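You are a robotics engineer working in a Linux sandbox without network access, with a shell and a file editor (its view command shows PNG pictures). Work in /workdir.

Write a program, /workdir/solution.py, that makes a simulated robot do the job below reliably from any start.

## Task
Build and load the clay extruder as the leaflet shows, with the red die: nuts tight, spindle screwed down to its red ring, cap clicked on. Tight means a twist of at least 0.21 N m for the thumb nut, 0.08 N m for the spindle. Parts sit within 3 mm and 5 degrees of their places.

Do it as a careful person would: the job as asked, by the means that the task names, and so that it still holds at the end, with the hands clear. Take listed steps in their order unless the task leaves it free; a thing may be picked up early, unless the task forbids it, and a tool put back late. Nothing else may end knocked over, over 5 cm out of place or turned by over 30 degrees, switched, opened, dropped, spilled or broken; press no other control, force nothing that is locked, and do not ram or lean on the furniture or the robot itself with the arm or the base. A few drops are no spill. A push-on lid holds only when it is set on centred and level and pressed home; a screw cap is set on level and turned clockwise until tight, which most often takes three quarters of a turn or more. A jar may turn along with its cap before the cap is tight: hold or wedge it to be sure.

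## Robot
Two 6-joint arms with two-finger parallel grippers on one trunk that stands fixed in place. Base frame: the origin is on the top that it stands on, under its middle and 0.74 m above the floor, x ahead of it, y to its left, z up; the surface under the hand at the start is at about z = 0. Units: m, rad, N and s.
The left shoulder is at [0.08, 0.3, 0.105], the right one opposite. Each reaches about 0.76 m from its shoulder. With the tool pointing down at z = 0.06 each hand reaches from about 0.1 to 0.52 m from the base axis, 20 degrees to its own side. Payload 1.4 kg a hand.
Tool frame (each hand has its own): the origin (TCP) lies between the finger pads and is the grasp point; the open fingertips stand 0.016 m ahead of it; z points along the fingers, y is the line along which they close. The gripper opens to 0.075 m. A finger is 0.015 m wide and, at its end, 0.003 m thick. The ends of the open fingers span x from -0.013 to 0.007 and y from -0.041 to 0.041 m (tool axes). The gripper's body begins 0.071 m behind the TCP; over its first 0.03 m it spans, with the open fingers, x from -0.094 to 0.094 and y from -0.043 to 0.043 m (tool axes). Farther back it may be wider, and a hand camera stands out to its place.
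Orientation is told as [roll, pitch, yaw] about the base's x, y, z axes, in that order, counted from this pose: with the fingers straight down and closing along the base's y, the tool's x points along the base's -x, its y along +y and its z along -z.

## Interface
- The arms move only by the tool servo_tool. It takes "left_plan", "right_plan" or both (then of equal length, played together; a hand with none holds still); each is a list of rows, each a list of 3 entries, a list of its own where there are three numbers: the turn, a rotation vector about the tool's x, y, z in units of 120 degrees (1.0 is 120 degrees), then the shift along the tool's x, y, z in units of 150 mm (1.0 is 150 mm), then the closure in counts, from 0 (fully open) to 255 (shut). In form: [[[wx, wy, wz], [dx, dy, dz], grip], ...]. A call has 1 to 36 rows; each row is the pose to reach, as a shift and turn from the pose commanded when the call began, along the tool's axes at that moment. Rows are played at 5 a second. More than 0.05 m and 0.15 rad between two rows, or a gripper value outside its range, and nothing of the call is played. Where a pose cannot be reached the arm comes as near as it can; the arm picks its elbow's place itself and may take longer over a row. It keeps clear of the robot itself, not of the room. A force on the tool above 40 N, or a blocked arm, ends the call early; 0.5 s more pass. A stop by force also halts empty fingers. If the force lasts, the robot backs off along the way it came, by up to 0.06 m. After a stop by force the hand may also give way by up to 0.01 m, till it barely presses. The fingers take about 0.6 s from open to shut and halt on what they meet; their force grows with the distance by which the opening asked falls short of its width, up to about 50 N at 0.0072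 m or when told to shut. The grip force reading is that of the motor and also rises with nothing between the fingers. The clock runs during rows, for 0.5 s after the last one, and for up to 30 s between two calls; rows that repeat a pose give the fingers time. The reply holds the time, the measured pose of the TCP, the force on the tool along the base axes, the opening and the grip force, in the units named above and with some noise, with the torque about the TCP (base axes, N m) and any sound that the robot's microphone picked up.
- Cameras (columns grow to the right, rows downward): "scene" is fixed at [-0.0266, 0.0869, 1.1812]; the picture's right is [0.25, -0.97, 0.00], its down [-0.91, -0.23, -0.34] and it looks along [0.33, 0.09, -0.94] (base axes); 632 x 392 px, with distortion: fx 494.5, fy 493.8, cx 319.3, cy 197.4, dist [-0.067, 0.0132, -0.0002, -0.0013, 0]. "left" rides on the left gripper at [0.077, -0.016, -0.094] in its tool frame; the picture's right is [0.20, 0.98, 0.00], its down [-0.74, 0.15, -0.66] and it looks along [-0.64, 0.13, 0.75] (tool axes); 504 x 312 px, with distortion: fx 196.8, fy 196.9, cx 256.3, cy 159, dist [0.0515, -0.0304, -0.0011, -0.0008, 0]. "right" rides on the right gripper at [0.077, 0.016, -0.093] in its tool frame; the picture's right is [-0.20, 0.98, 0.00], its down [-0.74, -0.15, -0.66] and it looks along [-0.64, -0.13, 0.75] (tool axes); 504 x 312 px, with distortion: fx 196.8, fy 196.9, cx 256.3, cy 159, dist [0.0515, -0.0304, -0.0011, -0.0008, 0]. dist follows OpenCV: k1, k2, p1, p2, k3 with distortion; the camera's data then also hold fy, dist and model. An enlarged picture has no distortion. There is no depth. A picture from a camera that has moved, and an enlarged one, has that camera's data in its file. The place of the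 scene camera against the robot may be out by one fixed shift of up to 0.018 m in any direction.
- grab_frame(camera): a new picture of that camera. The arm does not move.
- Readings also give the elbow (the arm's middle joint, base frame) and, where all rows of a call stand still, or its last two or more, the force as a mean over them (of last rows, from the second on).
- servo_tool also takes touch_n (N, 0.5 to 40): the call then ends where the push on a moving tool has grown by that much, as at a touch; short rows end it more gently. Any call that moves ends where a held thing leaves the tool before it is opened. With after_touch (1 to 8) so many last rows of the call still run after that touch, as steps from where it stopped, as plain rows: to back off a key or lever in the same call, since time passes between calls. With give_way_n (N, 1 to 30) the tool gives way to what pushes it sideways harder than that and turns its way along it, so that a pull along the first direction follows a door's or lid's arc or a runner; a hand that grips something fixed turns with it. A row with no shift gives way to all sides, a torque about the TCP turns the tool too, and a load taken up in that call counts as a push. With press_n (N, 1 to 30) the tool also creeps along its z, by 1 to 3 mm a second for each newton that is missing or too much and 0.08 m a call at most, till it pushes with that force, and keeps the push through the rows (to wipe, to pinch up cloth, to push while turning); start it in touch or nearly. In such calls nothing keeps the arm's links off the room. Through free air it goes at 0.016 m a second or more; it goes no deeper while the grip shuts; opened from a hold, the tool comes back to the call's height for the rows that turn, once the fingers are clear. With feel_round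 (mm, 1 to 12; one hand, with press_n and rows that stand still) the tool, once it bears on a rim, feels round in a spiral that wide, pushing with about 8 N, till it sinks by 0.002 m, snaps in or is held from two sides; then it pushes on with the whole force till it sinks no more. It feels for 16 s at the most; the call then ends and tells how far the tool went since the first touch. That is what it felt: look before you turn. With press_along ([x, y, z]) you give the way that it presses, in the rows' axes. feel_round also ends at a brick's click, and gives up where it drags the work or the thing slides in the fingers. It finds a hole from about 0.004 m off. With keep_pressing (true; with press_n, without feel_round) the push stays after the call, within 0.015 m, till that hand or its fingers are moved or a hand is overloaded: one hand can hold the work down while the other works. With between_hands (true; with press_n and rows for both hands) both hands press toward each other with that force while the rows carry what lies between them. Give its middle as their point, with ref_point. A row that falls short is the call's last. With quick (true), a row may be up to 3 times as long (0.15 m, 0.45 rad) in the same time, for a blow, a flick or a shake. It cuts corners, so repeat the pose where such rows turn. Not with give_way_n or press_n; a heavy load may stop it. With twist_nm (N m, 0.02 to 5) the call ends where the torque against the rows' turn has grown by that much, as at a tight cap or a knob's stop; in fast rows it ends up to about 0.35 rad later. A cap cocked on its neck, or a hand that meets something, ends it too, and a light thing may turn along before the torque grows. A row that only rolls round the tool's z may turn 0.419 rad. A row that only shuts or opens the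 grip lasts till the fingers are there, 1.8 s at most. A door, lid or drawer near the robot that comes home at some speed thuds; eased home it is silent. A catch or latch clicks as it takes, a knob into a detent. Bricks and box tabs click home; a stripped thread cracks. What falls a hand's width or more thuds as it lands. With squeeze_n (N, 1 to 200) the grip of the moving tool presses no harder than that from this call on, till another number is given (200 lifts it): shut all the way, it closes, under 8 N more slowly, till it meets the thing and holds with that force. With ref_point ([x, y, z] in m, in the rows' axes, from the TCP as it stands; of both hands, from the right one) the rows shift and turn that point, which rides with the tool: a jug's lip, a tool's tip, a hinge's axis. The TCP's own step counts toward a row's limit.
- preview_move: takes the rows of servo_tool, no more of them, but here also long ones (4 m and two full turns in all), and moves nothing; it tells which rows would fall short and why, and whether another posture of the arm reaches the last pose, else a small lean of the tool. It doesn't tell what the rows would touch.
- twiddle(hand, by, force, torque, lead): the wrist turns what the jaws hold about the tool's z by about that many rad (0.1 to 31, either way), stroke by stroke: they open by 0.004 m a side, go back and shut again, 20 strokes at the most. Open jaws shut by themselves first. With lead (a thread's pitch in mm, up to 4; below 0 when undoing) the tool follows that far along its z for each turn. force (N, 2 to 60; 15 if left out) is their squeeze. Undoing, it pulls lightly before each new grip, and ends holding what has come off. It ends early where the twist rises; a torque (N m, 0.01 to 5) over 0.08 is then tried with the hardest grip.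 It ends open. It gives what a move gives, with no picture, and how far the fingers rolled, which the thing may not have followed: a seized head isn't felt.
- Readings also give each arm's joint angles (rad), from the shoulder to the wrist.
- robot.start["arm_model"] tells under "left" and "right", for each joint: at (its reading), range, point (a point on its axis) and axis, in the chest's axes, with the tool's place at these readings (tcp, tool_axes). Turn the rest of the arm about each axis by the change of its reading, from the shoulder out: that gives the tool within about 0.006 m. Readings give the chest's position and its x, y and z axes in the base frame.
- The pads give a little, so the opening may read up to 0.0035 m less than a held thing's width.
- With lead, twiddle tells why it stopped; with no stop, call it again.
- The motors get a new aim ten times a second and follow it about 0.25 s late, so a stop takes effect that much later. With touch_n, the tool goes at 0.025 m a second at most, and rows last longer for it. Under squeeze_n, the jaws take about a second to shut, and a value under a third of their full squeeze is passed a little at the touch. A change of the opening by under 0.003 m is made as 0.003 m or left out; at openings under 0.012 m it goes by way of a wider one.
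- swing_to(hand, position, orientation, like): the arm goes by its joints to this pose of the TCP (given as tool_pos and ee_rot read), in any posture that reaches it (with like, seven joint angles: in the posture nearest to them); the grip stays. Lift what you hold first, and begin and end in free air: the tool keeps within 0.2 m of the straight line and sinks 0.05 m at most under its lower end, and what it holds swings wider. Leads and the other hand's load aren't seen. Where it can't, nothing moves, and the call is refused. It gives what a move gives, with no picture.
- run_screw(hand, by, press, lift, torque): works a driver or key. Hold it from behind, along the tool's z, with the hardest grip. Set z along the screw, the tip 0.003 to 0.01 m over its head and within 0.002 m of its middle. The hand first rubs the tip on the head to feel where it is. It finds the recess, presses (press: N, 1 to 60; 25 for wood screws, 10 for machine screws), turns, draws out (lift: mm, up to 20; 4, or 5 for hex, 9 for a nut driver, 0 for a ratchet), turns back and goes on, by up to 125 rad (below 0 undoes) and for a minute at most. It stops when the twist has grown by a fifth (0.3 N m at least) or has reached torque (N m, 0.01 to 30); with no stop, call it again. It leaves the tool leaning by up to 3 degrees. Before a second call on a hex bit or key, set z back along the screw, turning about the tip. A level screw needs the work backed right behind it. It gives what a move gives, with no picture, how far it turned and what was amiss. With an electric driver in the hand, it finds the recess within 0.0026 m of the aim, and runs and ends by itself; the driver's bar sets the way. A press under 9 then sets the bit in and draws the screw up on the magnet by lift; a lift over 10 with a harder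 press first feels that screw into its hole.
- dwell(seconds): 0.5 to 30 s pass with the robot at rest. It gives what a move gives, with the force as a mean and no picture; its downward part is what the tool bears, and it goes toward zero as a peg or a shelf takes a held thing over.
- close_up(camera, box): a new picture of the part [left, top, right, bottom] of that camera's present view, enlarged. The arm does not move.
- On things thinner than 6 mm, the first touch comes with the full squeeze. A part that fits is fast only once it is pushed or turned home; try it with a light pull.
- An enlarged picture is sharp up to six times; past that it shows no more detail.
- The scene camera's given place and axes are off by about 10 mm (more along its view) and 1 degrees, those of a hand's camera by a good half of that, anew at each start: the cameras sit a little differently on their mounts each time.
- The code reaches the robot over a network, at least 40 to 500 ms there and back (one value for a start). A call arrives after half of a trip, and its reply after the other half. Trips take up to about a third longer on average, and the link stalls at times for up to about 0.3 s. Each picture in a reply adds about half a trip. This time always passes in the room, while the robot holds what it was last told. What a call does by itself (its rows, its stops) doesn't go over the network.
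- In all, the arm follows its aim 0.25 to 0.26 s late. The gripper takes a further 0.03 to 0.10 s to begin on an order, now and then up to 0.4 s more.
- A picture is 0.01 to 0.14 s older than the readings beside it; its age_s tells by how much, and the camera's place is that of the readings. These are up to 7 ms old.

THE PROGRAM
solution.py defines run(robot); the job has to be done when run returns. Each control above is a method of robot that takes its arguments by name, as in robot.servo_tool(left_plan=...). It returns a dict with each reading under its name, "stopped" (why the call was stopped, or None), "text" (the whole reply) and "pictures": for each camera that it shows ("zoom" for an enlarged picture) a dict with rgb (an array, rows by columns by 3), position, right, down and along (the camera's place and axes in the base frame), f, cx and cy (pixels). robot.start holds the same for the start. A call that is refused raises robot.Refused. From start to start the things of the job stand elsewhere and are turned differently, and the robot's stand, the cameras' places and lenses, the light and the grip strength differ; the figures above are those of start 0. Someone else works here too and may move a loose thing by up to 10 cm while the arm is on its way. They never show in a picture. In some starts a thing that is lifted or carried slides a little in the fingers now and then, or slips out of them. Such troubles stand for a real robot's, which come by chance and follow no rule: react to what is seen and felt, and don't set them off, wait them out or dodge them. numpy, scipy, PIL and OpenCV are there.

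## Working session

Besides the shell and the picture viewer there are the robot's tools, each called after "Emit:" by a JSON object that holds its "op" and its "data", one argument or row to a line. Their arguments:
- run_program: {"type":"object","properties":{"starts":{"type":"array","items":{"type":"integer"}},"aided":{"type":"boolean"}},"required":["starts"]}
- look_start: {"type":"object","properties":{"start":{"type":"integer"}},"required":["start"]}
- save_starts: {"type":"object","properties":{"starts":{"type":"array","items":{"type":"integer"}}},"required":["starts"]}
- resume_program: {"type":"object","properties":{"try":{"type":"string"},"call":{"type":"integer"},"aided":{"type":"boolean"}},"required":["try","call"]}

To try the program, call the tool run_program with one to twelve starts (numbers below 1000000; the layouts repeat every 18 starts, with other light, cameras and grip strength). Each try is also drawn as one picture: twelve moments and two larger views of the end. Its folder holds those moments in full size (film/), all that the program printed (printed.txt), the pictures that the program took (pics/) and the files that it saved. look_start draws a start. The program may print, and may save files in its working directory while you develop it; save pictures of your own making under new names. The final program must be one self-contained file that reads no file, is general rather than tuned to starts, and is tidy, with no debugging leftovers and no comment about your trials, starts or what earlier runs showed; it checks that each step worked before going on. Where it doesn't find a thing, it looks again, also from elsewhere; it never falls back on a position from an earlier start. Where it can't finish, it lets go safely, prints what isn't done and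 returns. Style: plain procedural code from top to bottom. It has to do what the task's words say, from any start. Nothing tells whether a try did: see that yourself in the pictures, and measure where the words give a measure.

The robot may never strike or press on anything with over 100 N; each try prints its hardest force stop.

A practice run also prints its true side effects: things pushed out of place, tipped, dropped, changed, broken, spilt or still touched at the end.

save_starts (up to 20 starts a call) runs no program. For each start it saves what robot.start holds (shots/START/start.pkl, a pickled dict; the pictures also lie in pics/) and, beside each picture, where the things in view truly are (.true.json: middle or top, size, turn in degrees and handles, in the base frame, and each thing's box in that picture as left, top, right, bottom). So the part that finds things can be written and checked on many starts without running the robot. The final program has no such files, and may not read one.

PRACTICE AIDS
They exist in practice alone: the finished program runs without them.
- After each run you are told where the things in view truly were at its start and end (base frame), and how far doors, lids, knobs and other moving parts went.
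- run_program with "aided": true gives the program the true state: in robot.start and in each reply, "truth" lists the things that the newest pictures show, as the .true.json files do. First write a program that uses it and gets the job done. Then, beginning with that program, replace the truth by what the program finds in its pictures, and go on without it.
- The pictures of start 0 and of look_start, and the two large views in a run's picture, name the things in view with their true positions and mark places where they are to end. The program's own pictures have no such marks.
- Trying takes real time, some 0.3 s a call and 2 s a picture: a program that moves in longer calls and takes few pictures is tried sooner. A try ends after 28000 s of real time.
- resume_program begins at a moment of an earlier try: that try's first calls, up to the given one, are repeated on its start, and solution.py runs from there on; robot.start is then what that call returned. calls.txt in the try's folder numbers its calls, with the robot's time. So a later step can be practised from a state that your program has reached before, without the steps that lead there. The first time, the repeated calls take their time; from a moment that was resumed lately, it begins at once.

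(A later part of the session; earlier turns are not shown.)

```bash
cd /workdir && ls src dev tools && wc -l src/*
```

```text
dev:
bad.pkl
calib.py
harness.py
log.py
probe.pkl
settle.py
t1.py
t2.py
t3.py

src:
1_geometry.py
2_shapes.py
3_fit.py
4_arm.py
5_motion.py
6_find.py
7_route.py
8_calibrate.py
9_grasp.py
A_handle.py
B_screw.py
C_job.py

tools:
build.py
bundle.py
dv.py
fake.py
fing.py
fr.py
heldpics.py
lay.py
mc.py
mont.py
mv.py
near.py
plan.py
show.sh
sub.py
   63 src/1_geometry.py
   84 src/2_shapes.py
  154 src/3_fit.py
  116 src/4_arm.py
  128 src/5_motion.py
  211 src/6_find.py
  183 src/7_route.py
  115 src/8_calibrate.py
  141 src/9_grasp.py
  238 src/A_handle.py
   72 src/B_screw.py
  237 src/C_job.py
 1742 total
```

```bash
cd /workdir && cat src/1_geometry.py src/2_shapes.py src/3_fit.py
```

```text
"""Builds and loads the clay extruder.

The scene camera finds the parts and the hand camera calibrates the working arm on the stand. Each part is then
measured by its outline, picked, measured again in the hand, set in its place by sight and touch, and checked.
Poses are 4 x 4 matrices in metres; the shapes of things are given in millimetres.
"""
import cv2
import numpy as np
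from numpy.linalg import inv as inverse, norm
from scipy.ndimage import gaussian_filter1d
from scipy.optimize import least_squares
from scipy.sparse.csgraph import dijkstra
from scipy.spatial import ConvexHull
from scipy.spatial.transform import Rotation


class Setback(Exception):
    """A step did not work; the text says what was seen or felt."""


# ---------------------------------------------------------------- poses

def shift(x=0., y=0., z=0.):
    pose = np.eye(4)
    pose[:3, 3] = x, y, z
    return pose


def spin(axis, angle):
    """Turns about the x, y or z axis (0, 1, 2) for one angle or an array of them."""
    pose = np.zeros(np.shape(angle) + (4, 4)) + np.eye(4)
    i, j = (axis + 1) % 3, (axis + 2) % 3
    pose[..., i, i] = pose[..., j, j] = np.cos(angle)
    pose[..., j, i] = np.sin(angle)
    pose[..., i, j] = -np.sin(angle)
    return pose


def frame(position=(0, 0, 0), turn=(0, 0, 0)):
    pose = shift(*position)
    pose[:3, :3] = Rotation.from_rotvec(turn).as_matrix()
    return pose


def rotvec(pose):
    return Rotation.from_matrix(pose[..., :3, :3].reshape(-1, 3, 3)).as_rotvec().reshape(pose.shape[:-2] + (3,))


def apply(pose, points):
    return np.asarray(points, float) @ pose[:3, :3].T + pose[:3, 3]


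def nudged(pose, change, pivot):
    """The pose shifted by change[:3] and turned by change[3:] about the pivot."""
    return frame(pivot + change[:3], change[3:]) @ shift(*-pivot) @ pose


def heading(pose):
    return np.arctan2(pose[1, 0], pose[0, 0])


def wrapped(angle, period=2 * np.pi):
    return (angle + period / 2) % period - period / 2
# ---------------------------------------------------------------- shapes

COLOURS = dict(table=(190, 165, 125), red=(182, 74, 58), steel=(150, 146, 140), mirror=(140, 126, 106),
               clay=(125, 116, 104), white=(200, 193, 175), blue=(60, 90, 101), black=(60, 60, 58),
               brass=(150, 112, 33), orange=(215, 125, 55), hole=(70, 60, 48), finger=(50, 48, 45),
               green=(55, 140, 80), yellow=(215, 180, 50), wood=(175, 135, 85))


def solid(colour, points, radius=0.):
    """A convex solid. For clearances it counts as its bounding box with corners of that radius."""
    points = np.array(points, float) / 1000
    hull, low, high = ConvexHull(points), points.min(0), points.max(0)
    return dict(colour=colour, points=points[hull.vertices], planes=np.unique(hull.equations.round(6), axis=0),
                middle=(low + high) / 2, half=(high - low) / 2, radius=radius / 1000)


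def lathe(colour, profile, x=0, y=0, sides=36, phase=0):
    """Solid of revolution from (radius, height) pairs."""
    angles = np.arange(sides) * 2 * np.pi / sides + phase
    return solid(colour, [(x + r * np.cos(a), y + r * np.sin(a), z) for r, z in profile for a in angles], max(profile)[0])


def rod(colour, radius, low, high, x=0, y=0, bevel=0, foot=0):
    return lathe(colour, [(radius - foot, low), (radius, low + foot), (radius, high - bevel), (radius - bevel, high)], x, y)


def disc(colour, radius, height, x=0, y=0, sides=36, phase=0):
    return lathe(colour, [(radius, height - .1), (radius, height + .05)], x, y, sides, phase)


def slab(colour, half_x, half_y, low, high, bevel=0):
    return solid(colour, [(i * (half_x - cut), j * (half_y - cut), z) for i in (-1, 1) for j in (-1, 1)
                          for cut, z in ((0, low), (0, high - bevel), (bevel, high))])


def die_shape(colour):
    return [rod(colour, 28, 0, 10, bevel=1), rod(colour, 22.5, 10, 16, bevel=1.5)]


def post_shape(y):
    return [rod('blue', 11, 5.5, 39.5, 0, y), rod('mirror', 7.5, 50.3, 166.7, 0, y), disc('steel', 7.5, 166.7, 0, y),
            rod('steel', 4, 166.7, 196.7, 0, y, bevel=1.3)] + [disc('steel', 6.6, 11.7, x, y * 1.332, 6, np.pi / 6) for x in (-42, 42)]


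POST = .056
SHAPES = {
    'stand': [slab('blue', 55, 88, 0, 5.5), slab('blue', 37.8, 71.8, 39.5, 50.3)] + post_shape(56) + post_shape(-56),
    'die': die_shape('red'),
    'barrel': [rod('table', 28.5, 0, 84.9), disc('steel', 28.5, 85), disc('hole', 23.5, 85.05)],
    'slug': [rod('clay', 21, 0, 30, bevel=3, foot=3)],
    'piston': [rod('white', 22.6, 0, 18), rod('steel', 11, 18, 36, bevel=1.5)],
    'crosshead': [slab('blue', 73, 16, 0, 14, bevel=1), disc('hole', 6.2, 14)] + [disc('hole', 4.7, 14, x) for x in (-56, 56)],
    'nut': [rod('brass', 14.7, 4.5, 16), rod('brass', 8.5, 0, 4.5)],
    'spindle': [rod('steel', 6, 18, 58), rod('steel', 6, -1, 14, foot=1.5), rod('red', 6.1, 14, 18), rod('steel', 14, 58, 72),
                rod('steel', 6, 72, 91), rod('steel', 4, 91, 101, bevel=1)],
    'handle': [rod('black', 14, 0, 18), slab('black', 52, 5.8, 2.3, 16)] + [rod('black', 9.9, 0, 18, x, 0, 2, 2) for x in (-52, 52)],
    'cap': [rod('orange', 11, 0, 17, bevel=2.5)],
    'green die': die_shape('green'),
    'yellow die': die_shape('yellow'),
    'block': [slab('wood', 35, 35, 0, 34), disc('hole', 6.5, 34)],
    'bag': [slab('clay', 70, 120, 0, 85, bevel=10)],
    'leaflet': [slab('white', 4, 215, 0, 325)]}
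FINGER = [(16, -6, 6, 2.5), (-11, -28, 6, 7), (-50, -60, 5, 25), (-70, -90, 5, 25)]  # z, x from, x to, thickness
LYING = {'spindle': shift(z=.0125) @ spin(1, np.radians(82)) @ shift(z=-.0505)}
SYMMETRY = {'stand': np.pi, 'crosshead': np.pi, 'handle': np.pi, 'spindle': 2 * np.pi, 'block': np.pi / 2, 'bag': np.pi}


def corners(shape):
    return np.vstack([part['points'] for part in shape])


def middle_of(thing):
    points = corners(SHAPES[thing['kind']])
    return apply(thing['pose'], (points.min(0) + points.max(0)) / 2)


def height_of(kind):
    return corners(SHAPES[kind])[:, 2].max()


def hand_shape(gap):
    body = solid('finger', [(x, y, z) for x in (-94, 8) for y in (-55, 55) for z in (-101, -70)])
    return [body] + [solid('finger', [(x, side * (500 * gap + y), z) for z, low, high, thick in section for x in (low, high)
                                      for y in (.3, thick)]) for side in (-1, 1) for section in (FINGER[:2], FINGER[1:])]
# ---------------------------------------------------------------- fitting outlines to pictures

def tint(rgb):
    """Two chroma channels and a weak lightness channel; their differences do not depend on the light."""
    return np.log(np.asarray(rgb, np.float32) + 10) @ np.array([[1, 0, .1], [-1, -1, .1], [0, 1, .1]], np.float32)


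TINTS = {name: tint(rgb) for name, rgb in COLOURS.items()}


def axes_of(picture):
    pose = shift(*picture['position'])
    pose[:3, :3] = Rotation.from_matrix(np.array([picture[axis] for axis in ('right', 'down', 'along')]).T).as_matrix()
    return pose


def make_view(picture, pose):
    smooth = cv2.GaussianBlur(np.asarray(picture['rgb'], np.float32), (0, 0), 1.)
    return dict(smooth=smooth, tint=tint(smooth), pose=pose, f=picture['f'], centre=np.array([picture['cx'], picture['cy']]),
                size=np.array(smooth.shape[1::-1]))


def pixels(view, points):
    local = apply(inverse(view['pose']), points)
    return view['centre'] + view['f'] * local[..., :2] / np.maximum(local[..., 2:], 1e-3)


def rays(view, pixel):
    flat = (np.asarray(pixel, float) - view['centre']) / view['f']
    return np.concatenate([flat, np.ones_like(flat[..., :1])], -1) @ view['pose'][:3, :3].T


def first_hit(view, pixel, bodies):
    """Depth and colour name of what the bodies (solids, pose) show at these pixels."""
    depth = np.full(len(pixel), np.inf)
    colour = np.full(len(pixel), 'table', dtype=object)
    way = rays(view, pixel)
    for solids, pose in bodies:
        eye, local = apply(inverse(pose), view['pose'][:3, 3]), way @ pose[:3, :3]
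        for part in solids:
            slope = local @ part['planes'][:, :3].T
            reach = -(part['planes'] @ np.append(eye, 1)) / np.where(slope == 0, 1e-12, slope)
            enter = np.where(slope < 0, reach, 0).max(1)
            hit = (enter < np.where(slope >= 0, reach, np.inf).min(1)) & (enter < depth)
            depth[hit], colour[hit] = enter[hit], part['colour']
    return depth, colour


def outline(view, solids, pose, others, spacing=4):
    """Visible outline points of a body, their normals in the picture and the step of tint across them."""
    points, normals, own = [], [], []
    for part in solids:
        if apply(inverse(view['pose']) @ pose, part['points'])[:, 2].min() < .01:
            continue
        flat = pixels(view, apply(pose, part['points']))
        loop = cv2.convexHull(flat.astype(np.float32), returnPoints=False)[:, 0]
        sides = flat[np.roll(loop, -1)] - flat[loop]
        ends = np.cumsum(norm(sides, axis=1))
        at = np.arange(spacing / 2, ends[-1], spacing)
        i = np.searchsorted(ends, at)
        length = norm(sides[i], axis=1)
        share = ((ends[i] - at) / length)[:, None]
        points.append(share * part['points'][loop[i]] + (1 - share) * part['points'][np.roll(loop, -1)[i]])
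        normals.append(sides[i][:, ::-1] * [1, -1] / length[:, None])
        own += [part['colour']] * len(i)
    if not own:
        return np.zeros((0, 3)), np.zeros((0, 2)), np.zeros((0, 3))
    points, normals, own = np.vstack(points), np.vstack(normals), np.array(own, dtype=object)
    flat = pixels(view, apply(pose, points))
    keep = ((flat > 6) & (flat < view['size'] - 7)).all(1)
    points, normals, own, flat = points[keep], normals[keep], own[keep], flat[keep]
    bodies = [(solids, pose)] + list(others)
    depth, inner = first_hit(view, flat - .3 * normals, bodies)
    _, outer = first_hit(view, flat + .3 * normals, bodies)
    _, deeper = first_hit(view, flat - 3 * normals, bodies)
    _, farther = first_hit(view, flat + 3 * normals, bodies)
    step = np.array([TINTS[a] - TINTS[b] for a, b in zip(inner, outer)]).reshape(-1, 3)
    keep = (inner == own) & (inner == deeper) & (outer == farther) & (norm(step, axis=1) > .13)
    keep &= depth > apply(inverse(view['pose']) @ pose, points)[:, 2] - .006
    return points[keep], normals[keep], step[keep]


def sample(image, pixel):
    pixel = pixel.astype(np.float32)
    return cv2.remap(image, pixel[..., 0], pixel[..., 1], cv2.INTER_LINEAR, borderMode=cv2.BORDER_REPLICATE)


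def likeness(view, seen, step):
    """How well the seen steps of tint match the expected ones, 0 to 1. A lenient view gives some credit to any edge."""
    size = norm(step, axis=-1)
    along = (seen * step).sum(-1) / size
    across = np.sqrt(np.maximum((seen ** 2).sum(-1) - along ** 2, 0))
    return np.clip((along - .6 * across) / (.6 * size), view.get('lenient', 0) * np.minimum(norm(seen, axis=-1) / .15, 1), 1)


def best_shift(view, flat, normals, step, reach):
    """The shift in the picture that lays an outline best on the edges there."""
    pick = slice(None, None, max(1, len(flat) // 120))
    flat, normals, step = flat[pick], normals[pick], step[pick]
    axis = np.linspace(-reach, reach, 2 * int(min(reach / 2, 25)) + 1)
    shifts = np.stack(np.meshgrid(axis, axis), -1).reshape(-1, 1, 2)
    gap = max(3, 1.2 * (axis[1] - axis[0]))
    seen = sample(view['tint'], flat - gap * normals + shifts) - sample(view['tint'], flat + gap * normals + shifts)
    score = likeness(view, seen, step).mean(1) - .03 * (shifts[:, 0] ** 2).sum(1) / reach ** 2
    return shifts[score.argmax(), 0], score.max()


def edges_near(view, flat, normals, step, reach):
    """Offsets along the normals to the edges within reach, and their likeness to the expected edge."""
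    offsets = np.arange(-reach - 4, reach + 5)
    line = flat[:, None] + offsets[:, None] * normals[:, None]
    colours, tints = sample(view['smooth'], line), sample(view['tint'], line)
    slope = norm(colours[:, 2:] - colours[:, :-2], axis=-1)
    before, here, after = slope[:, 2:-4], slope[:, 3:-3], slope[:, 4:-2]
    peak = (here > before) & (here >= after) & (here > 3)
    fine = .5 * (before - after) / np.minimum(before - 2 * here + after, -1e-6)
    seen = (tints[:, :-8] + tints[:, 2:-6] - tints[:, 6:-2] - tints[:, 8:]) / 2
    return offsets[4:-4] + np.clip(fine, -.5, .5), likeness(view, seen, step[:, None]) * peak


def fit(view, solids, guess, spread, others=(), search=0., pivot=None):
    """Pose of a body from its outline. spread: prior errors (3 shifts, 3 turns) or their covariance."""
    pivot = apply(guess, corners(solids).mean(0)) if pivot is None else pivot
    prior = inverse(np.diag(np.square(spread)) if np.ndim(spread) == 1 else spread)
    change, found = np.zeros(6), dict(pose=guess, score=0., count=0, weight=prior)
    distance = apply(inverse(view['pose']), pivot)[2]
    stages = [(14, (8, 6, 4, 3)), (6, (3, 2, 1.5)), (4, (1.5, 1.2, 1.2))]
    for stage, (reach, widths) in enumerate(stages):
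        pose = nudged(guess, change, pivot)
        points, normals, step = outline(view, solids, pose, others)
        if len(points) < 12:
            return found
        flat = pixels(view, apply(pose, points))
        if stage == 0 and search:
            flat = flat + best_shift(view, flat, normals, step, max(6, search * view['f'] / abs(distance)))[0]
        offsets, match = edges_near(view, flat, normals, step, reach)
        rows = np.arange(len(points))
        now = np.zeros(len(points))
        for width in widths:
            vote = match * np.exp(-.5 * ((offsets - now[:, None]) / width) ** 2)
            best = vote.argmax(1)
            weight = vote[rows, best] * (match[rows, best] > .15) / (2.5 * width ** 2)
            for _ in range(2):
                moved = [pixels(view, apply(nudged(guess, change + d, pivot), points)) for d in np.eye(7, 6, -1) * 1e-5]
                along = ((np.array(moved) - flat) * normals).sum(-1)
                slope = (along[1:] - along[0]).T / 1e-5
                total = slope.T @ (weight[:, None] * slope) + prior
                update = np.linalg.solve(total, slope.T @ (weight * (offsets[rows, best] - along[0])) - prior @ change)
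                change = change + update
                now = along[0] + slope @ update
    miss = offsets[rows, best] - now
    good = (match[rows, best] > .25) & (abs(miss) < 1.5)
    return dict(pose=nudged(guess, change, pivot), score=good.mean(), count=good.sum(), weight=total, change=change,
                points=points, normals=normals, good=good, seen=flat + offsets[rows, best][:, None] * normals, miss=miss)
```

```bash
cd /workdir && cat src/4_arm.py src/5_motion.py src/6_find.py
```

```text
# ---------------------------------------------------------------- the arm's kinematics and errors

LOW = np.array([-2.5, -1.536, .58, -1.536, -1.536, -2.059])
HIGH = np.array([2.5, 2.059, 3.054, 1.536, 1.536, 2.059])
UPPER_ARM, FOREARM, WRIST, HAND = .264, (.245, 0, .06), .074, (-.044, 0, -.1663)
DOWNWARD = np.diag([-1., 1, -1, 1])
LEFT_CAMERA = dict(position=(.077, -.016, -.093), right=(.2032, .9791, .0009), down=(-.7384, .1539, -.6566),
                   along=(-.643, .1328, .7542))
# What the readings do not show, as (typical value, spread); the calibration estimates it.
ERRORS = dict(offset=([0] * 6, [.002] + [.04] * 5), mount=([0] * 6, [.008, .008, .012] + [.008] * 3),
              base=([0, 0, -.003, 0, -.015, 0], [1e-5, 1e-5, .004, .005, .006, 1e-5]),
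              sag=([.001, .002, .007, .014], [.001, .001, .003, .006]), slack=([.003] * 4, [.002] * 4),
              play=([0] * 6, [.002, 1e-5, 1e-5, 1e-5, .001, .001]), stand=([0] * 3, [.05, .05, .1]))


def links(joints):
    """Frames of the upper arm, the forearm, the wrist and the tool, from the arm's foot."""
    q = np.moveaxis(np.asarray(joints), -1, 0)
    upper = spin(2, q[0]) @ shift(.02) @ spin(1, q[1])
    fore = upper @ shift(z=UPPER_ARM) @ spin(1, q[2] - np.pi / 2)
    wrist = fore @ shift(*FOREARM) @ spin(1, q[3] - np.pi / 2)
    return upper, fore, wrist, wrist @ shift(z=-WRIST) @ spin(0, q[4]) @ spin(2, q[5]) @ shift(*HAND) @ DOWNWARD


def base_of(arm):
    return arm['foot'] @ frame(*np.split(arm['errors']['base'], 2))


def tool_at(arm, joints):
    return base_of(arm) @ links(joints)[3]


def solve_links(tool):
    """Joint angles for one tool pose from the arm's foot, or an array of them; NaN where the arm is too short."""
    hand = tool @ DOWNWARD @ inverse(shift(*HAND))
    x, y, z = np.moveaxis(hand[..., :3, 3], -1, 0)
    yaw = np.arctan2(y, x)
    local = spin(2, -yaw) @ hand
    pitch = np.arctan2(local[..., 0, 2], local[..., 2, 2])
    out, up = np.hypot(x, y) - .02 + WRIST * np.sin(pitch), z + WRIST * np.cos(pitch)
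    fore = norm(FOREARM)
    cosine = (out ** 2 + up ** 2 - UPPER_ARM ** 2 - fore ** 2) / (2 * UPPER_ARM * fore)
    bend = np.arccos(np.where(abs(cosine) < 1, cosine, np.nan))
    shoulder = np.arctan2(out, up) - np.arctan2(fore * np.sin(bend), UPPER_ARM + fore * cosine)
    elbow = bend + np.arctan2(FOREARM[2], FOREARM[0])
    return np.stack([yaw, shoulder, elbow, wrapped(pitch + np.pi - shoulder - elbow),
                     -np.arcsin(np.clip(local[..., 1, 2], -1, 1)), np.arctan2(local[..., 1, 0], local[..., 1, 1])], -1)


def joints_for(arm, tool):
    return solve_links(inverse(base_of(arm)) @ tool)


def jacobian(joints):
    """Shift and turn of the TCP, in base axes, for each radian of each joint."""
    tools = links(joints + np.eye(7, 6, -1) * 1e-6)[3]
    return np.c_[tools[1:, :3, 3] - tools[0, :3, 3], rotvec(tools[1:] @ inverse(tools[0]))].T / 1e-6


def burden(joints):
    """The torques of the arm's own weight on its joints."""
    upper, fore, wrist, tool = links(joints)
    outward = spin(2, np.asarray(joints)[..., 0])[..., :3, 0]
    mass = (tool @ [-.04, 0, -.11, 1])[..., :3]
    shoulder, elbow, pitch, hand = [(point * outward).sum(-1) for point in (upper[..., :3, 3], fore[..., :3, 3], wrist[..., :3, 3], mass)]
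    sideways = (np.cross(mass - (wrist @ [0, 0, -WRIST, 1])[..., :3], [0, 0, -1]) * wrist[..., :3, 0]).sum(-1)
    return 9.8 * np.stack([0 * hand, 1.2 * elbow + .9 * (pitch + hand) - 3 * shoulder, .9 * (pitch + hand - 2 * elbow),
                           .9 * (hand - pitch), .7 * sideways, 0 * hand], -1)


def bending(arm, joints):
    """How far the true joints lie from the motors: fixed offsets, and sag and slack under the arm's weight."""
    torque = burden(joints)
    return arm['errors']['offset'] + torque * np.pad(arm['errors']['sag'], 1) + np.tanh(torque / .05) * np.pad(arm['errors']['slack'], 1)


def true_joints(arm, motor_angles, way):
    return motor_angles + bending(arm, motor_angles) + arm['errors']['play'] * way


def motors_for(arm, joints):
    return joints - bending(arm, joints - arm['errors']['offset'])


def leeway(arm, joints):
    """Distance to the nearest joint limit, negative where the joints cannot be reached."""
    angles = joints - arm['errors']['offset']
    return np.nan_to_num(np.minimum(angles - LOW, HIGH - angles).min(-1), nan=-1.)


def mount_of(arm):
    mount = axes_of(LEFT_CAMERA)
    if arm['hand'] == 'right':
        mount = np.diag([1, -1, 1, 1]) @ mount @ np.diag([-1, 1, 1, 1])
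    return mount @ frame(*np.split(arm['errors']['mount'], 2))


def reading(arm, name):
    return np.array(arm['reply'][arm['hand'] + '_' + name])


def motors(arm):
    """The motors' angles; they follow from the tool's reading more finely than they are read themselves."""
    q, side = reading(arm, 'joint angles'), np.sign(arm['foot'][1, 3])
    coarse = np.array([-side * q[0], q[1], q[3], q[4], side * (q[5] - np.pi / 2), side * q[6]])
    tool = frame(reading(arm, 'tool_pos'), Rotation.from_euler('xyz', reading(arm, 'ee_rot')).as_rotvec()) @ DOWNWARD
    fine = solve_links(inverse(arm['foot']) @ tool)
    return fine if abs(fine - coarse).max() < .006 else coarse


def joints_now(arm):
    return true_joints(arm, motors(arm), arm['way'])


def tool_now(arm):
    return tool_at(arm, joints_now(arm))
# ---------------------------------------------------------------- moving the soft joints

STICTION = np.array([8, 7, 10, 15, 17, 17]) / 1000  # how far a joint trails its aim, and more for each N m of burden
RUBBING = np.array([0, 2, 1.6, 5, 25, 0]) / 1000
DROOP = np.array([0, .1, .5, 1, 10, 0]) / 1000
STIFFNESS = np.array([80, 80, 70, 11, 9, 8])
WEIGHTS = dict(die=.3, barrel=1.85, slug=.7, piston=.8, crosshead=1.6, nut=.5, spindle=1., handle=.3, cap=.05)


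def new_arm(robot, hand):
    arm = dict(robot=robot, hand=hand, foot=shift(.06, .3 if hand == 'left' else -.3, .105), reply=robot.start, grip=0,
               way=np.zeros(6), errors={name: np.array(value, float) for name, (value, _) in ERRORS.items()},
               lenses=robot.start['pictures'], scene=axes_of(robot.start['pictures']['scene']), things=[], doubted=[],
               held=None, thread=None, stiction=STICTION, heard='', barred=[], bare=np.zeros((0, 3)), dice=np.random.default_rng(0))
    anchor(arm)
    return arm


def call(arm, control, **arguments):
    """Uses one of the robot's controls, keeps its readings and sounds, and notes which way each motor last turned."""
    before = motors(arm)
    try:
        arm['reply'] = getattr(arm['robot'], control)(**arguments)
    except arm['robot'].Refused as refusal:
        raise Setback(f'a move was refused ({refusal})')
    arm['heard'] += str(arm['reply'].get('heard', ''))
    arm['way'] = np.clip(arm['way'] + (motors(arm) - before) / .002, -1, 1)
    return arm['reply']


def anchor(arm):
    """Makes the commanded pose known by commanding the place where the arm stands; if refused, after the next move."""
    arm['aim'] = np.clip(motors(arm), LOW + .01, HIGH - .01)
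    tool = arm['foot'] @ links(arm['aim'])[3]
    angles = Rotation.from_matrix((tool @ DOWNWARD)[:3, :3]).as_euler('xyz')
    try:
        call(arm, 'swing_to', hand=arm['hand'], position=tool[:3, 3].tolist(), orientation=angles.tolist())
        arm['anchored'] = True
    except Setback:
        arm['anchored'] = False


def divide(start, goal, step=.04, turn=.12):
    """Evenly spaced joint rows from start to goal with no more than this shift and turn of the tool in each."""
    ends = links(np.linspace(start, goal, 21))[3]
    moves = inverse(ends[:-1]) @ ends[1:]
    count = 20 * max(norm(moves[:, :3, 3], axis=1).max() / step, norm(rotvec(moves), axis=1).max() / turn)
    return list(np.linspace(start, goal, int(count) + 2)[1:])


def play(arm, aims, **options):
    """Plays rows of motor angles. Returns why the arm stopped early, or None."""
    aims = list(np.clip(aims, LOW + .002, HIGH - .002))
    aims = [row for a, b in zip([arm['aim']] + aims, aims) for row in divide(a, b, .049, .148)]
    for first in range(0, len(aims), 36):
        batch = aims[first:first + 36]
        moves = inverse(links(arm['aim'])[3]) @ links(batch)[3]
        rows = [[(rotvec(move) / np.radians(120)).tolist(), (move[:3, 3] / .15).tolist(), arm['grip']] for move in moves]
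        reply = call(arm, 'servo_tool', **{arm['hand'] + '_plan': rows}, **options)
        arm['aim'] = batch[-1]
        stopped = reply['stopped'] or ('out of reach' if 'out of reach' in reply['text'] else None)
        if stopped == 'out of reach':
            failed = min(norm(np.array(batch) - motors(arm), axis=1).argmin() + 2, len(batch) - 1)
            arm['barred'].append(true_joints(arm, batch[failed], 0))
        if stopped:
            anchor(arm)
            return stopped
    if not arm['anchored']:
        anchor(arm)
    return None


def strain(arm, joints, push, twist):
    """How far the motors must aim beyond the joints to bear the held part, push it down and twist it clockwise."""
    if not arm['held']:
        return np.zeros(6)
    force = np.array([0, 0, WEIGHTS[arm['held']['kind']] - push])
    lever = links(joints)[3][:3, :3] @ middle_of(arm['held'])
    return jacobian(joints).T @ np.r_[force, np.cross(lever, force) - [0, 0, twist]] / STIFFNESS


def follow(arm, path, push=0., twist=0., **options):
    """Moves the motors along a path, leading each joint by its friction so that it arrives, and learns that friction."""
    path = np.array([motors(arm)] + list(path))
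    steps, whole, torques = np.diff(path, axis=0), path[-1] - path[0], burden(path[1:])
    ways = np.where(abs(steps) > .002, np.sign(steps), np.sign(whole) * (abs(whole) > .0015))
    plain = np.array([row + strain(arm, row, push, twist) for row in path[1:]]) - DROOP * torques
    aims = list(plain + ways * (arm['stiction'] + RUBBING * abs(torques)))
    stopped = play(arm, aims + [aims[-1]] * 2 + [plain[-1]], **options)
    if not (stopped or push or twist):
        short = np.clip((path[-1] - motors(arm)) * ways[-1], -.01, .01) * (whole * ways[-1] > .04)
        arm['stiction'] = np.clip(arm['stiction'] + .15 * short, STICTION / 3, STICTION * 2)
    return stopped


def between(start, goal, step=.01):
    """Tool poses along the straight line from start to goal."""
    turn = rotvec(inverse(start) @ goal)
    count = int(max(norm(goal[:3, 3] - start[:3, 3]) / step, norm(turn) / .1)) + 1
    return np.array([shift(*(goal - start)[:3, 3] * share) @ start @ frame(turn=turn * share) for share in np.linspace(0, 1, count + 1)[1:]])


def aims_for(arm, tools):
    joints = joints_for(arm, np.array(tools))
    if leeway(arm, joints).min() < -.02:
        raise Setback('a pose is out of reach')
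    return motors_for(arm, joints)


def glide(arm, goal, step=.01, **options):
    """Moves the tool in a straight line."""
    return follow(arm, aims_for(arm, between(tool_now(arm), goal, step)), **options)


def settle(arm, goal, tolerance=.0007, tries=7):
    """Repeats a move until the fingertips stand at the goal, to twice the tolerance in height."""
    for _ in range(tries):
        tool = tool_now(arm)
        if norm((tool - goal)[:3] @ [0, 0, .016, 1] * [1, 1, .5]) < tolerance and norm(rotvec(inverse(goal) @ tool)) < .012:
            break
        follow(arm, aims_for(arm, [goal]))


def set_gap(arm, gap, **options):
    """Opens or shuts the fingers. Returns the gap that they reach."""
    arm['grip'] = int(np.clip(round(255 * (1 - gap / .075)), 0, 255))
    play(arm, [arm['aim']] * 3, **options)
    return reading(arm, 'finger_gap')
# ---------------------------------------------------------------- finding things on the table

COUNTS = {'stand': 1, 'die': 1, 'green die': 1, 'yellow die': 1, 'cap': 1, 'nut': 2, 'crosshead': 1, 'handle': 1,
          'block': 1, 'bag': 1, 'barrel': 1, 'piston': 1, 'slug': 2, 'spindle': 1}
SEEN = .22  # the least quality of a measurement that counts
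CELL = .0025
GRID = np.stack(np.meshgrid(np.arange(.02, .8, CELL), np.arange(-1, 1, CELL), indexing='ij'), -1)


def cells_of(places):
    """The grid's indices at these places."""
    return tuple(np.moveaxis(np.clip(((places - GRID[0, 0]) / CELL).astype(int), 0, np.array(GRID.shape[:2]) - 1), -1, 0))


def camera_pose(arm, camera):
    return arm['scene'] if camera == 'scene' else tool_now(arm) @ mount_of(arm)


def look(arm, camera, points=None, margin=0.):
    """An enlarged view of these points and a margin in metres round them, or the whole view. None if out of sight."""
    lens, pose = arm['lenses'][camera], camera_pose(arm, camera)
    size = np.array(np.shape(lens['rgb'])[1::-1])
    middle, half = size / 2, size / 2
    if points is not None:
        local = apply(inverse(pose), points)
        if local[:, 2].min() < .01:
            return None
        flat = np.clip(local[:, :2] / local[:, 2:], -1.4, 1.4)
        radial = np.polyval([*lens.get('dist', [0, 0])[1::-1], 1], (flat ** 2).sum(1, keepdims=True))
        flat = flat * radial * lens['f'] + [lens['cx'], lens['cy']]
        middle = (flat.min(0) + flat.max(0)) / 2
        if (middle < 0).any() or (middle > size).any():
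            return None
        half = size / 2 * np.clip(((np.ptp(flat, axis=0) + 2 * margin * lens['f'] / local[:, 2].mean()) / size).max(), 1 / 6, 1)
        middle = np.clip(middle, half, size - half)
    box = np.r_[middle - half, middle + half].round().astype(int).tolist()
    return make_view(arm['robot'].close_up(camera=camera, box=box)['pictures']['zoom'], pose)


def likelihood(tints, colour):
    """How much these tints, counted from the table's, speak for a colour, 0 to 1."""
    table = np.exp(-.5 * ((tints / [.05, .06, .12]) ** 2).sum(-1))
    if colour == 'table':
        return table / (table + .1)
    expected = TINTS[colour] - TINTS['table']
    chroma, lightness = .04 + .17 * norm(expected[:2]), .15 if colour in ('steel', 'mirror', 'brass') else .075
    own = np.exp(-.5 * (((tints - expected) / [chroma, chroma, lightness]) ** 2).sum(-1))
    return own / (own + table + .1)


def plan_view(view, height):
    """The view's tints laid on the grid at this height, counted from the table's; far off where nothing is seen."""
    flat = pixels(view, np.dstack([GRID, np.full(GRID.shape[:2], height)]))
    seen = ((flat > 0) & (flat < view['size'] - 1)).all(-1)
    tints = sample(view['tint'], np.clip(flat, -1, 9999))
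    table = seen & (abs(GRID - [.35, 0]) < [.25, .6]).all(-1)
    return np.where(seen[..., None], tints - np.median(tints[table], 0) if table.any() else 9, 9)


def footprint(kind, pose):
    """The colours that a thing shows from above, cell by cell, and the height at which it shows most."""
    reach = int(norm(apply(pose, corners(SHAPES[kind]))[:, :2], axis=1).max() / CELL) + 6
    cells = np.stack(np.meshgrid(*[np.arange(-reach, reach + 1)] * 2, indexing='ij'), -1)
    above = dict(pose=shift(z=10) @ spin(0, np.pi), f=10 / CELL, centre=np.zeros(2))
    depth, colour = first_hit(above, cells.reshape(-1, 2) * [1, -1], [(SHAPES[kind], pose)])
    return colour.reshape(cells.shape[:2]), 10 - np.median(depth[np.isfinite(depth)])


def candidates(view, kind, count, taken):
    """The likeliest poses of a kind of thing, by its colours and its shape from above, with bare table round it."""
    lying = LYING.get(kind, np.eye(4))
    colours, height = footprint(kind, lying)
    tints = plan_view(view, height)
    body = (colours != 'table').astype(np.uint8)
    masks = {name: colours == name for name in set(colours.ravel()) if (colours == name).sum() > 8}
    masks['table'] = cv2.dilate(body, np.ones((11, 11))) - cv2.dilate(body, np.ones((5, 5)))
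    chances = {name: np.float32(likelihood(tints, name)) for name in masks}
    yaws, scores = np.arange(0, SYMMETRY.get(kind, .1), np.radians(10)), []
    for yaw in yaws:
        turn = cv2.getRotationMatrix2D((len(body) // 2,) * 2, np.degrees(yaw), 1)
        sums = {name: cv2.filter2D(chances[name], -1, cv2.warpAffine(np.float32(mask), turn, body.shape),
                                   borderType=cv2.BORDER_CONSTANT) for name, mask in masks.items()}
        scores.append(sums.pop('table') / masks['table'].sum() * sum(sums.values()) / body.sum())
    best, found = np.max(scores, 0) * ~taken, []
    while len(found) < count and best.max() > .12:
        cell = np.unravel_index(best.argmax(), best.shape)
        found.append(shift(*GRID[cell]) @ spin(2, yaws[np.argmax([score[cell] for score in scores])]) @ lying)
        best[norm(GRID - GRID[cell], axis=-1) < .025] = 0
    return found


def agreement(view, solids, pose, others=()):
    """How well a body's colours at this pose match the view, 0 to 1; NaN if it is mostly hidden."""
    flat = pixels(view, apply(pose, corners(solids)))
    room = .3 * np.ptp(flat, axis=0).max()
    low, high = np.maximum(flat.min(0) - room, 0), np.minimum(flat.max(0) + room, view['size'] - 1)
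    spots = np.stack(np.meshgrid(*np.linspace(low, high, 40).T), -1).reshape(-1, 2)
    (depth, colour), (hiding, _) = first_hit(view, spots, [(solids, pose)]), first_hit(view, spots, others)
    own, table = (colour != 'table') & (depth < hiding), np.isinf(depth) & np.isinf(hiding)
    inside = ((flat > 0) & (flat < view['size'])).all(1).mean()
    if (depth < hiding).sum() * inside < .45 * np.isfinite(depth).sum() or min(own.sum(), table.sum()) < 10:
        return np.nan
    tints = sample(view['tint'], spots[None])[0]
    strange = norm((tints - TINTS['table']) * [1, 1, .3], axis=1)
    tints = tints - np.median(tints[table & (strange <= np.median(strange[table]))], 0)
    return sum(likelihood(tints[own & (colour == name)], name).sum() for name in set(colour[own])) / own.sum()


def bodies(things, but=None):
    return [(SHAPES[thing['kind']], thing['pose']) for thing in things if thing is not but]


def in_view(arm, camera, but=None):
    """The bodies that may hide a thing from this camera or stand behind it."""
    known = bodies([thing for thing in arm['things'] if thing['kind'] not in ('leaflet', 'bag')], but)
    if camera == 'scene':
        return known
    return known + [(hand_shape(reading(arm, 'finger_gap')), tool_now(arm))]


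def slot_along_y(view, pose):
    """The die's pose, turned so that its y axis runs along the slot: the darkest line across the boss."""
    poses = pose @ spin(2, np.radians(np.arange(-90, 90, 1.)))
    line = [(x, y, .016) for x in (-.0015, 0, .0015) for y in np.linspace(-.012, .012, 25)]
    lightness = sample(view['smooth'], np.array([pixels(view, apply(turned, line)) for turned in poses])).mean((1, 2))
    return poses[gaussian_filter1d(lightness, 4, mode='wrap').argmin()]


def measure(arm, camera, kind, guess, doubt, but=None):
    """Fits a thing that stands on the table within doubt of the guess. Returns its pose and the quality (0 to 1, or NaN)."""
    shape, others = SHAPES[kind], in_view(arm, camera, but)
    view = look(arm, camera, apply(guess, corners(shape)), doubt + .008)
    if view is None:
        return guess, np.nan
    height = .015 if camera == 'scene' else .002
    spread = [doubt + .002, doubt + .002, height, .01, .01, .15 if kind in SYMMETRY else 1e-3]
    found = fit(view, shape, guess, spread, others, search=doubt)
    found = fit(view, shape, found['pose'], spread, others, search=.003)
    pose = slot_along_y(view, found['pose']) if kind == 'die' else found['pose']
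    return pose, found['score'] * agreement(view, shape, pose, others) * min(1, found['count'] / 25)


def on_table(arm, camera, kind, pose, give=0.):
    """The pose moved along the line of sight until the thing rests on the table, whose height may be out by the give."""
    lying, eye = LYING.get(kind, np.eye(4)), camera_pose(arm, camera)[:3, 3]
    foot = pose @ inverse(lying)
    place = eye + (foot[:3, 3] - eye) * (eye[2] - np.clip(foot[2, 3], -give, give)) / (eye[2] - foot[2, 3])
    return shift(*place) @ spin(2, heading(foot)) @ lying


def covered(things):
    """The cells of the grid that these things cover."""
    taken = np.zeros(GRID.shape[:2], np.uint8)
    for solids, pose in bodies(things):
        cells = (apply(pose, corners(solids))[:, :2] - GRID[0, 0]) / CELL
        cv2.fillConvexPoly(taken, cv2.convexHull(np.int32(cells[:, ::-1])), 1)
    return taken > 0


def out_of_reach(arm):
    """The cells of the grid that are too far from the shoulder on the stand's side to matter."""
    sides = [np.sign(thing['pose'][1, 3]) for thing in arm['things'] if thing['kind'] == 'stand'] or [-1, 1]
    return np.min([norm(GRID - [.06, .3 * side], axis=-1) for side in sides], 0) > .66


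def find_leaflet(view):
    """The leaflet leans back from the nearest long side of the largest white patch."""
    white = np.uint8((likelihood(plan_view(view, 0), 'white') > .4) & (GRID[..., 0] > .3))
    patches = cv2.findContours(cv2.dilate(white, np.ones((3, 3))), cv2.RETR_EXTERNAL, cv2.CHAIN_APPROX_SIMPLE)[0]
    if not patches:
        return []
    loop = cv2.approxPolyDP(cv2.convexHull(max(patches, key=cv2.contourArea)), 4, True)[:, 0]
    loop = GRID[loop[:, 1], loop[:, 0]]
    sides = [(a, b) for a, b in zip(loop, np.roll(loop, 1, 0)) if .2 < norm(a - b) < .5]
    if not sides:
        return []
    a, b = min(sides, key=lambda side: side[0][0] + side[1][0])
    yaw = wrapped(np.arctan2(*(b - a)[::-1]) + np.pi / 2, np.pi)
    return [dict(kind='leaflet', pose=shift(*(a + b) / 2) @ spin(2, yaw) @ spin(1, np.radians(35)))]


def bare_table(view):
    """Points of the table that this view shows with nothing near them."""
    bare = cv2.blur(np.float32(likelihood(plan_view(view, 0), 'table') > .5), (28, 28))[::8, ::8] > .93
    return np.c_[GRID[::8, ::8][bare], np.zeros(bare.sum())]


def missing(arm):
    kinds = [thing['kind'] for thing in arm['things']]
    return {kind: count - kinds.count(kind) for kind, count in COUNTS.items() if kinds.count(kind) < count}


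def scan(arm, camera):
    """Adds to the list of things those that are missing from it and that this camera shows now."""
    view = look(arm, camera)
    if camera == 'scene':
        arm['bare'] = np.vstack([arm['bare'], bare_table(view)])
        if not any(thing['kind'] == 'leaflet' for thing in arm['things']):
            arm['things'] += find_leaflet(view)
    for kind, count in missing(arm).items():
        found = []
        for guess in candidates(view, kind, count + 3, covered(arm['things']) | out_of_reach(arm)):
            pose, quality = measure(arm, camera, kind, guess, .03 if kind in ('stand', 'bag') else .01)
            found.append((np.nan_to_num(quality), dict(kind=kind, pose=on_table(arm, camera, kind, pose))))
            if sum(quality > .45 for quality, _ in found) >= count:
                break
        for quality, thing in sorted(found, key=lambda item: -item[0]):
            if quality > SEEN and kind in missing(arm) and not covered(arm['things'])[cells_of(thing['pose'][:2, 3])]:
                arm['things'].append(thing)
                arm['doubted'] = [other for other in arm['doubted'] if other['kind'] != kind
                                  or (kind in missing(arm) and norm((other['pose'] - thing['pose'])[:2, 3]) > .03)]
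```

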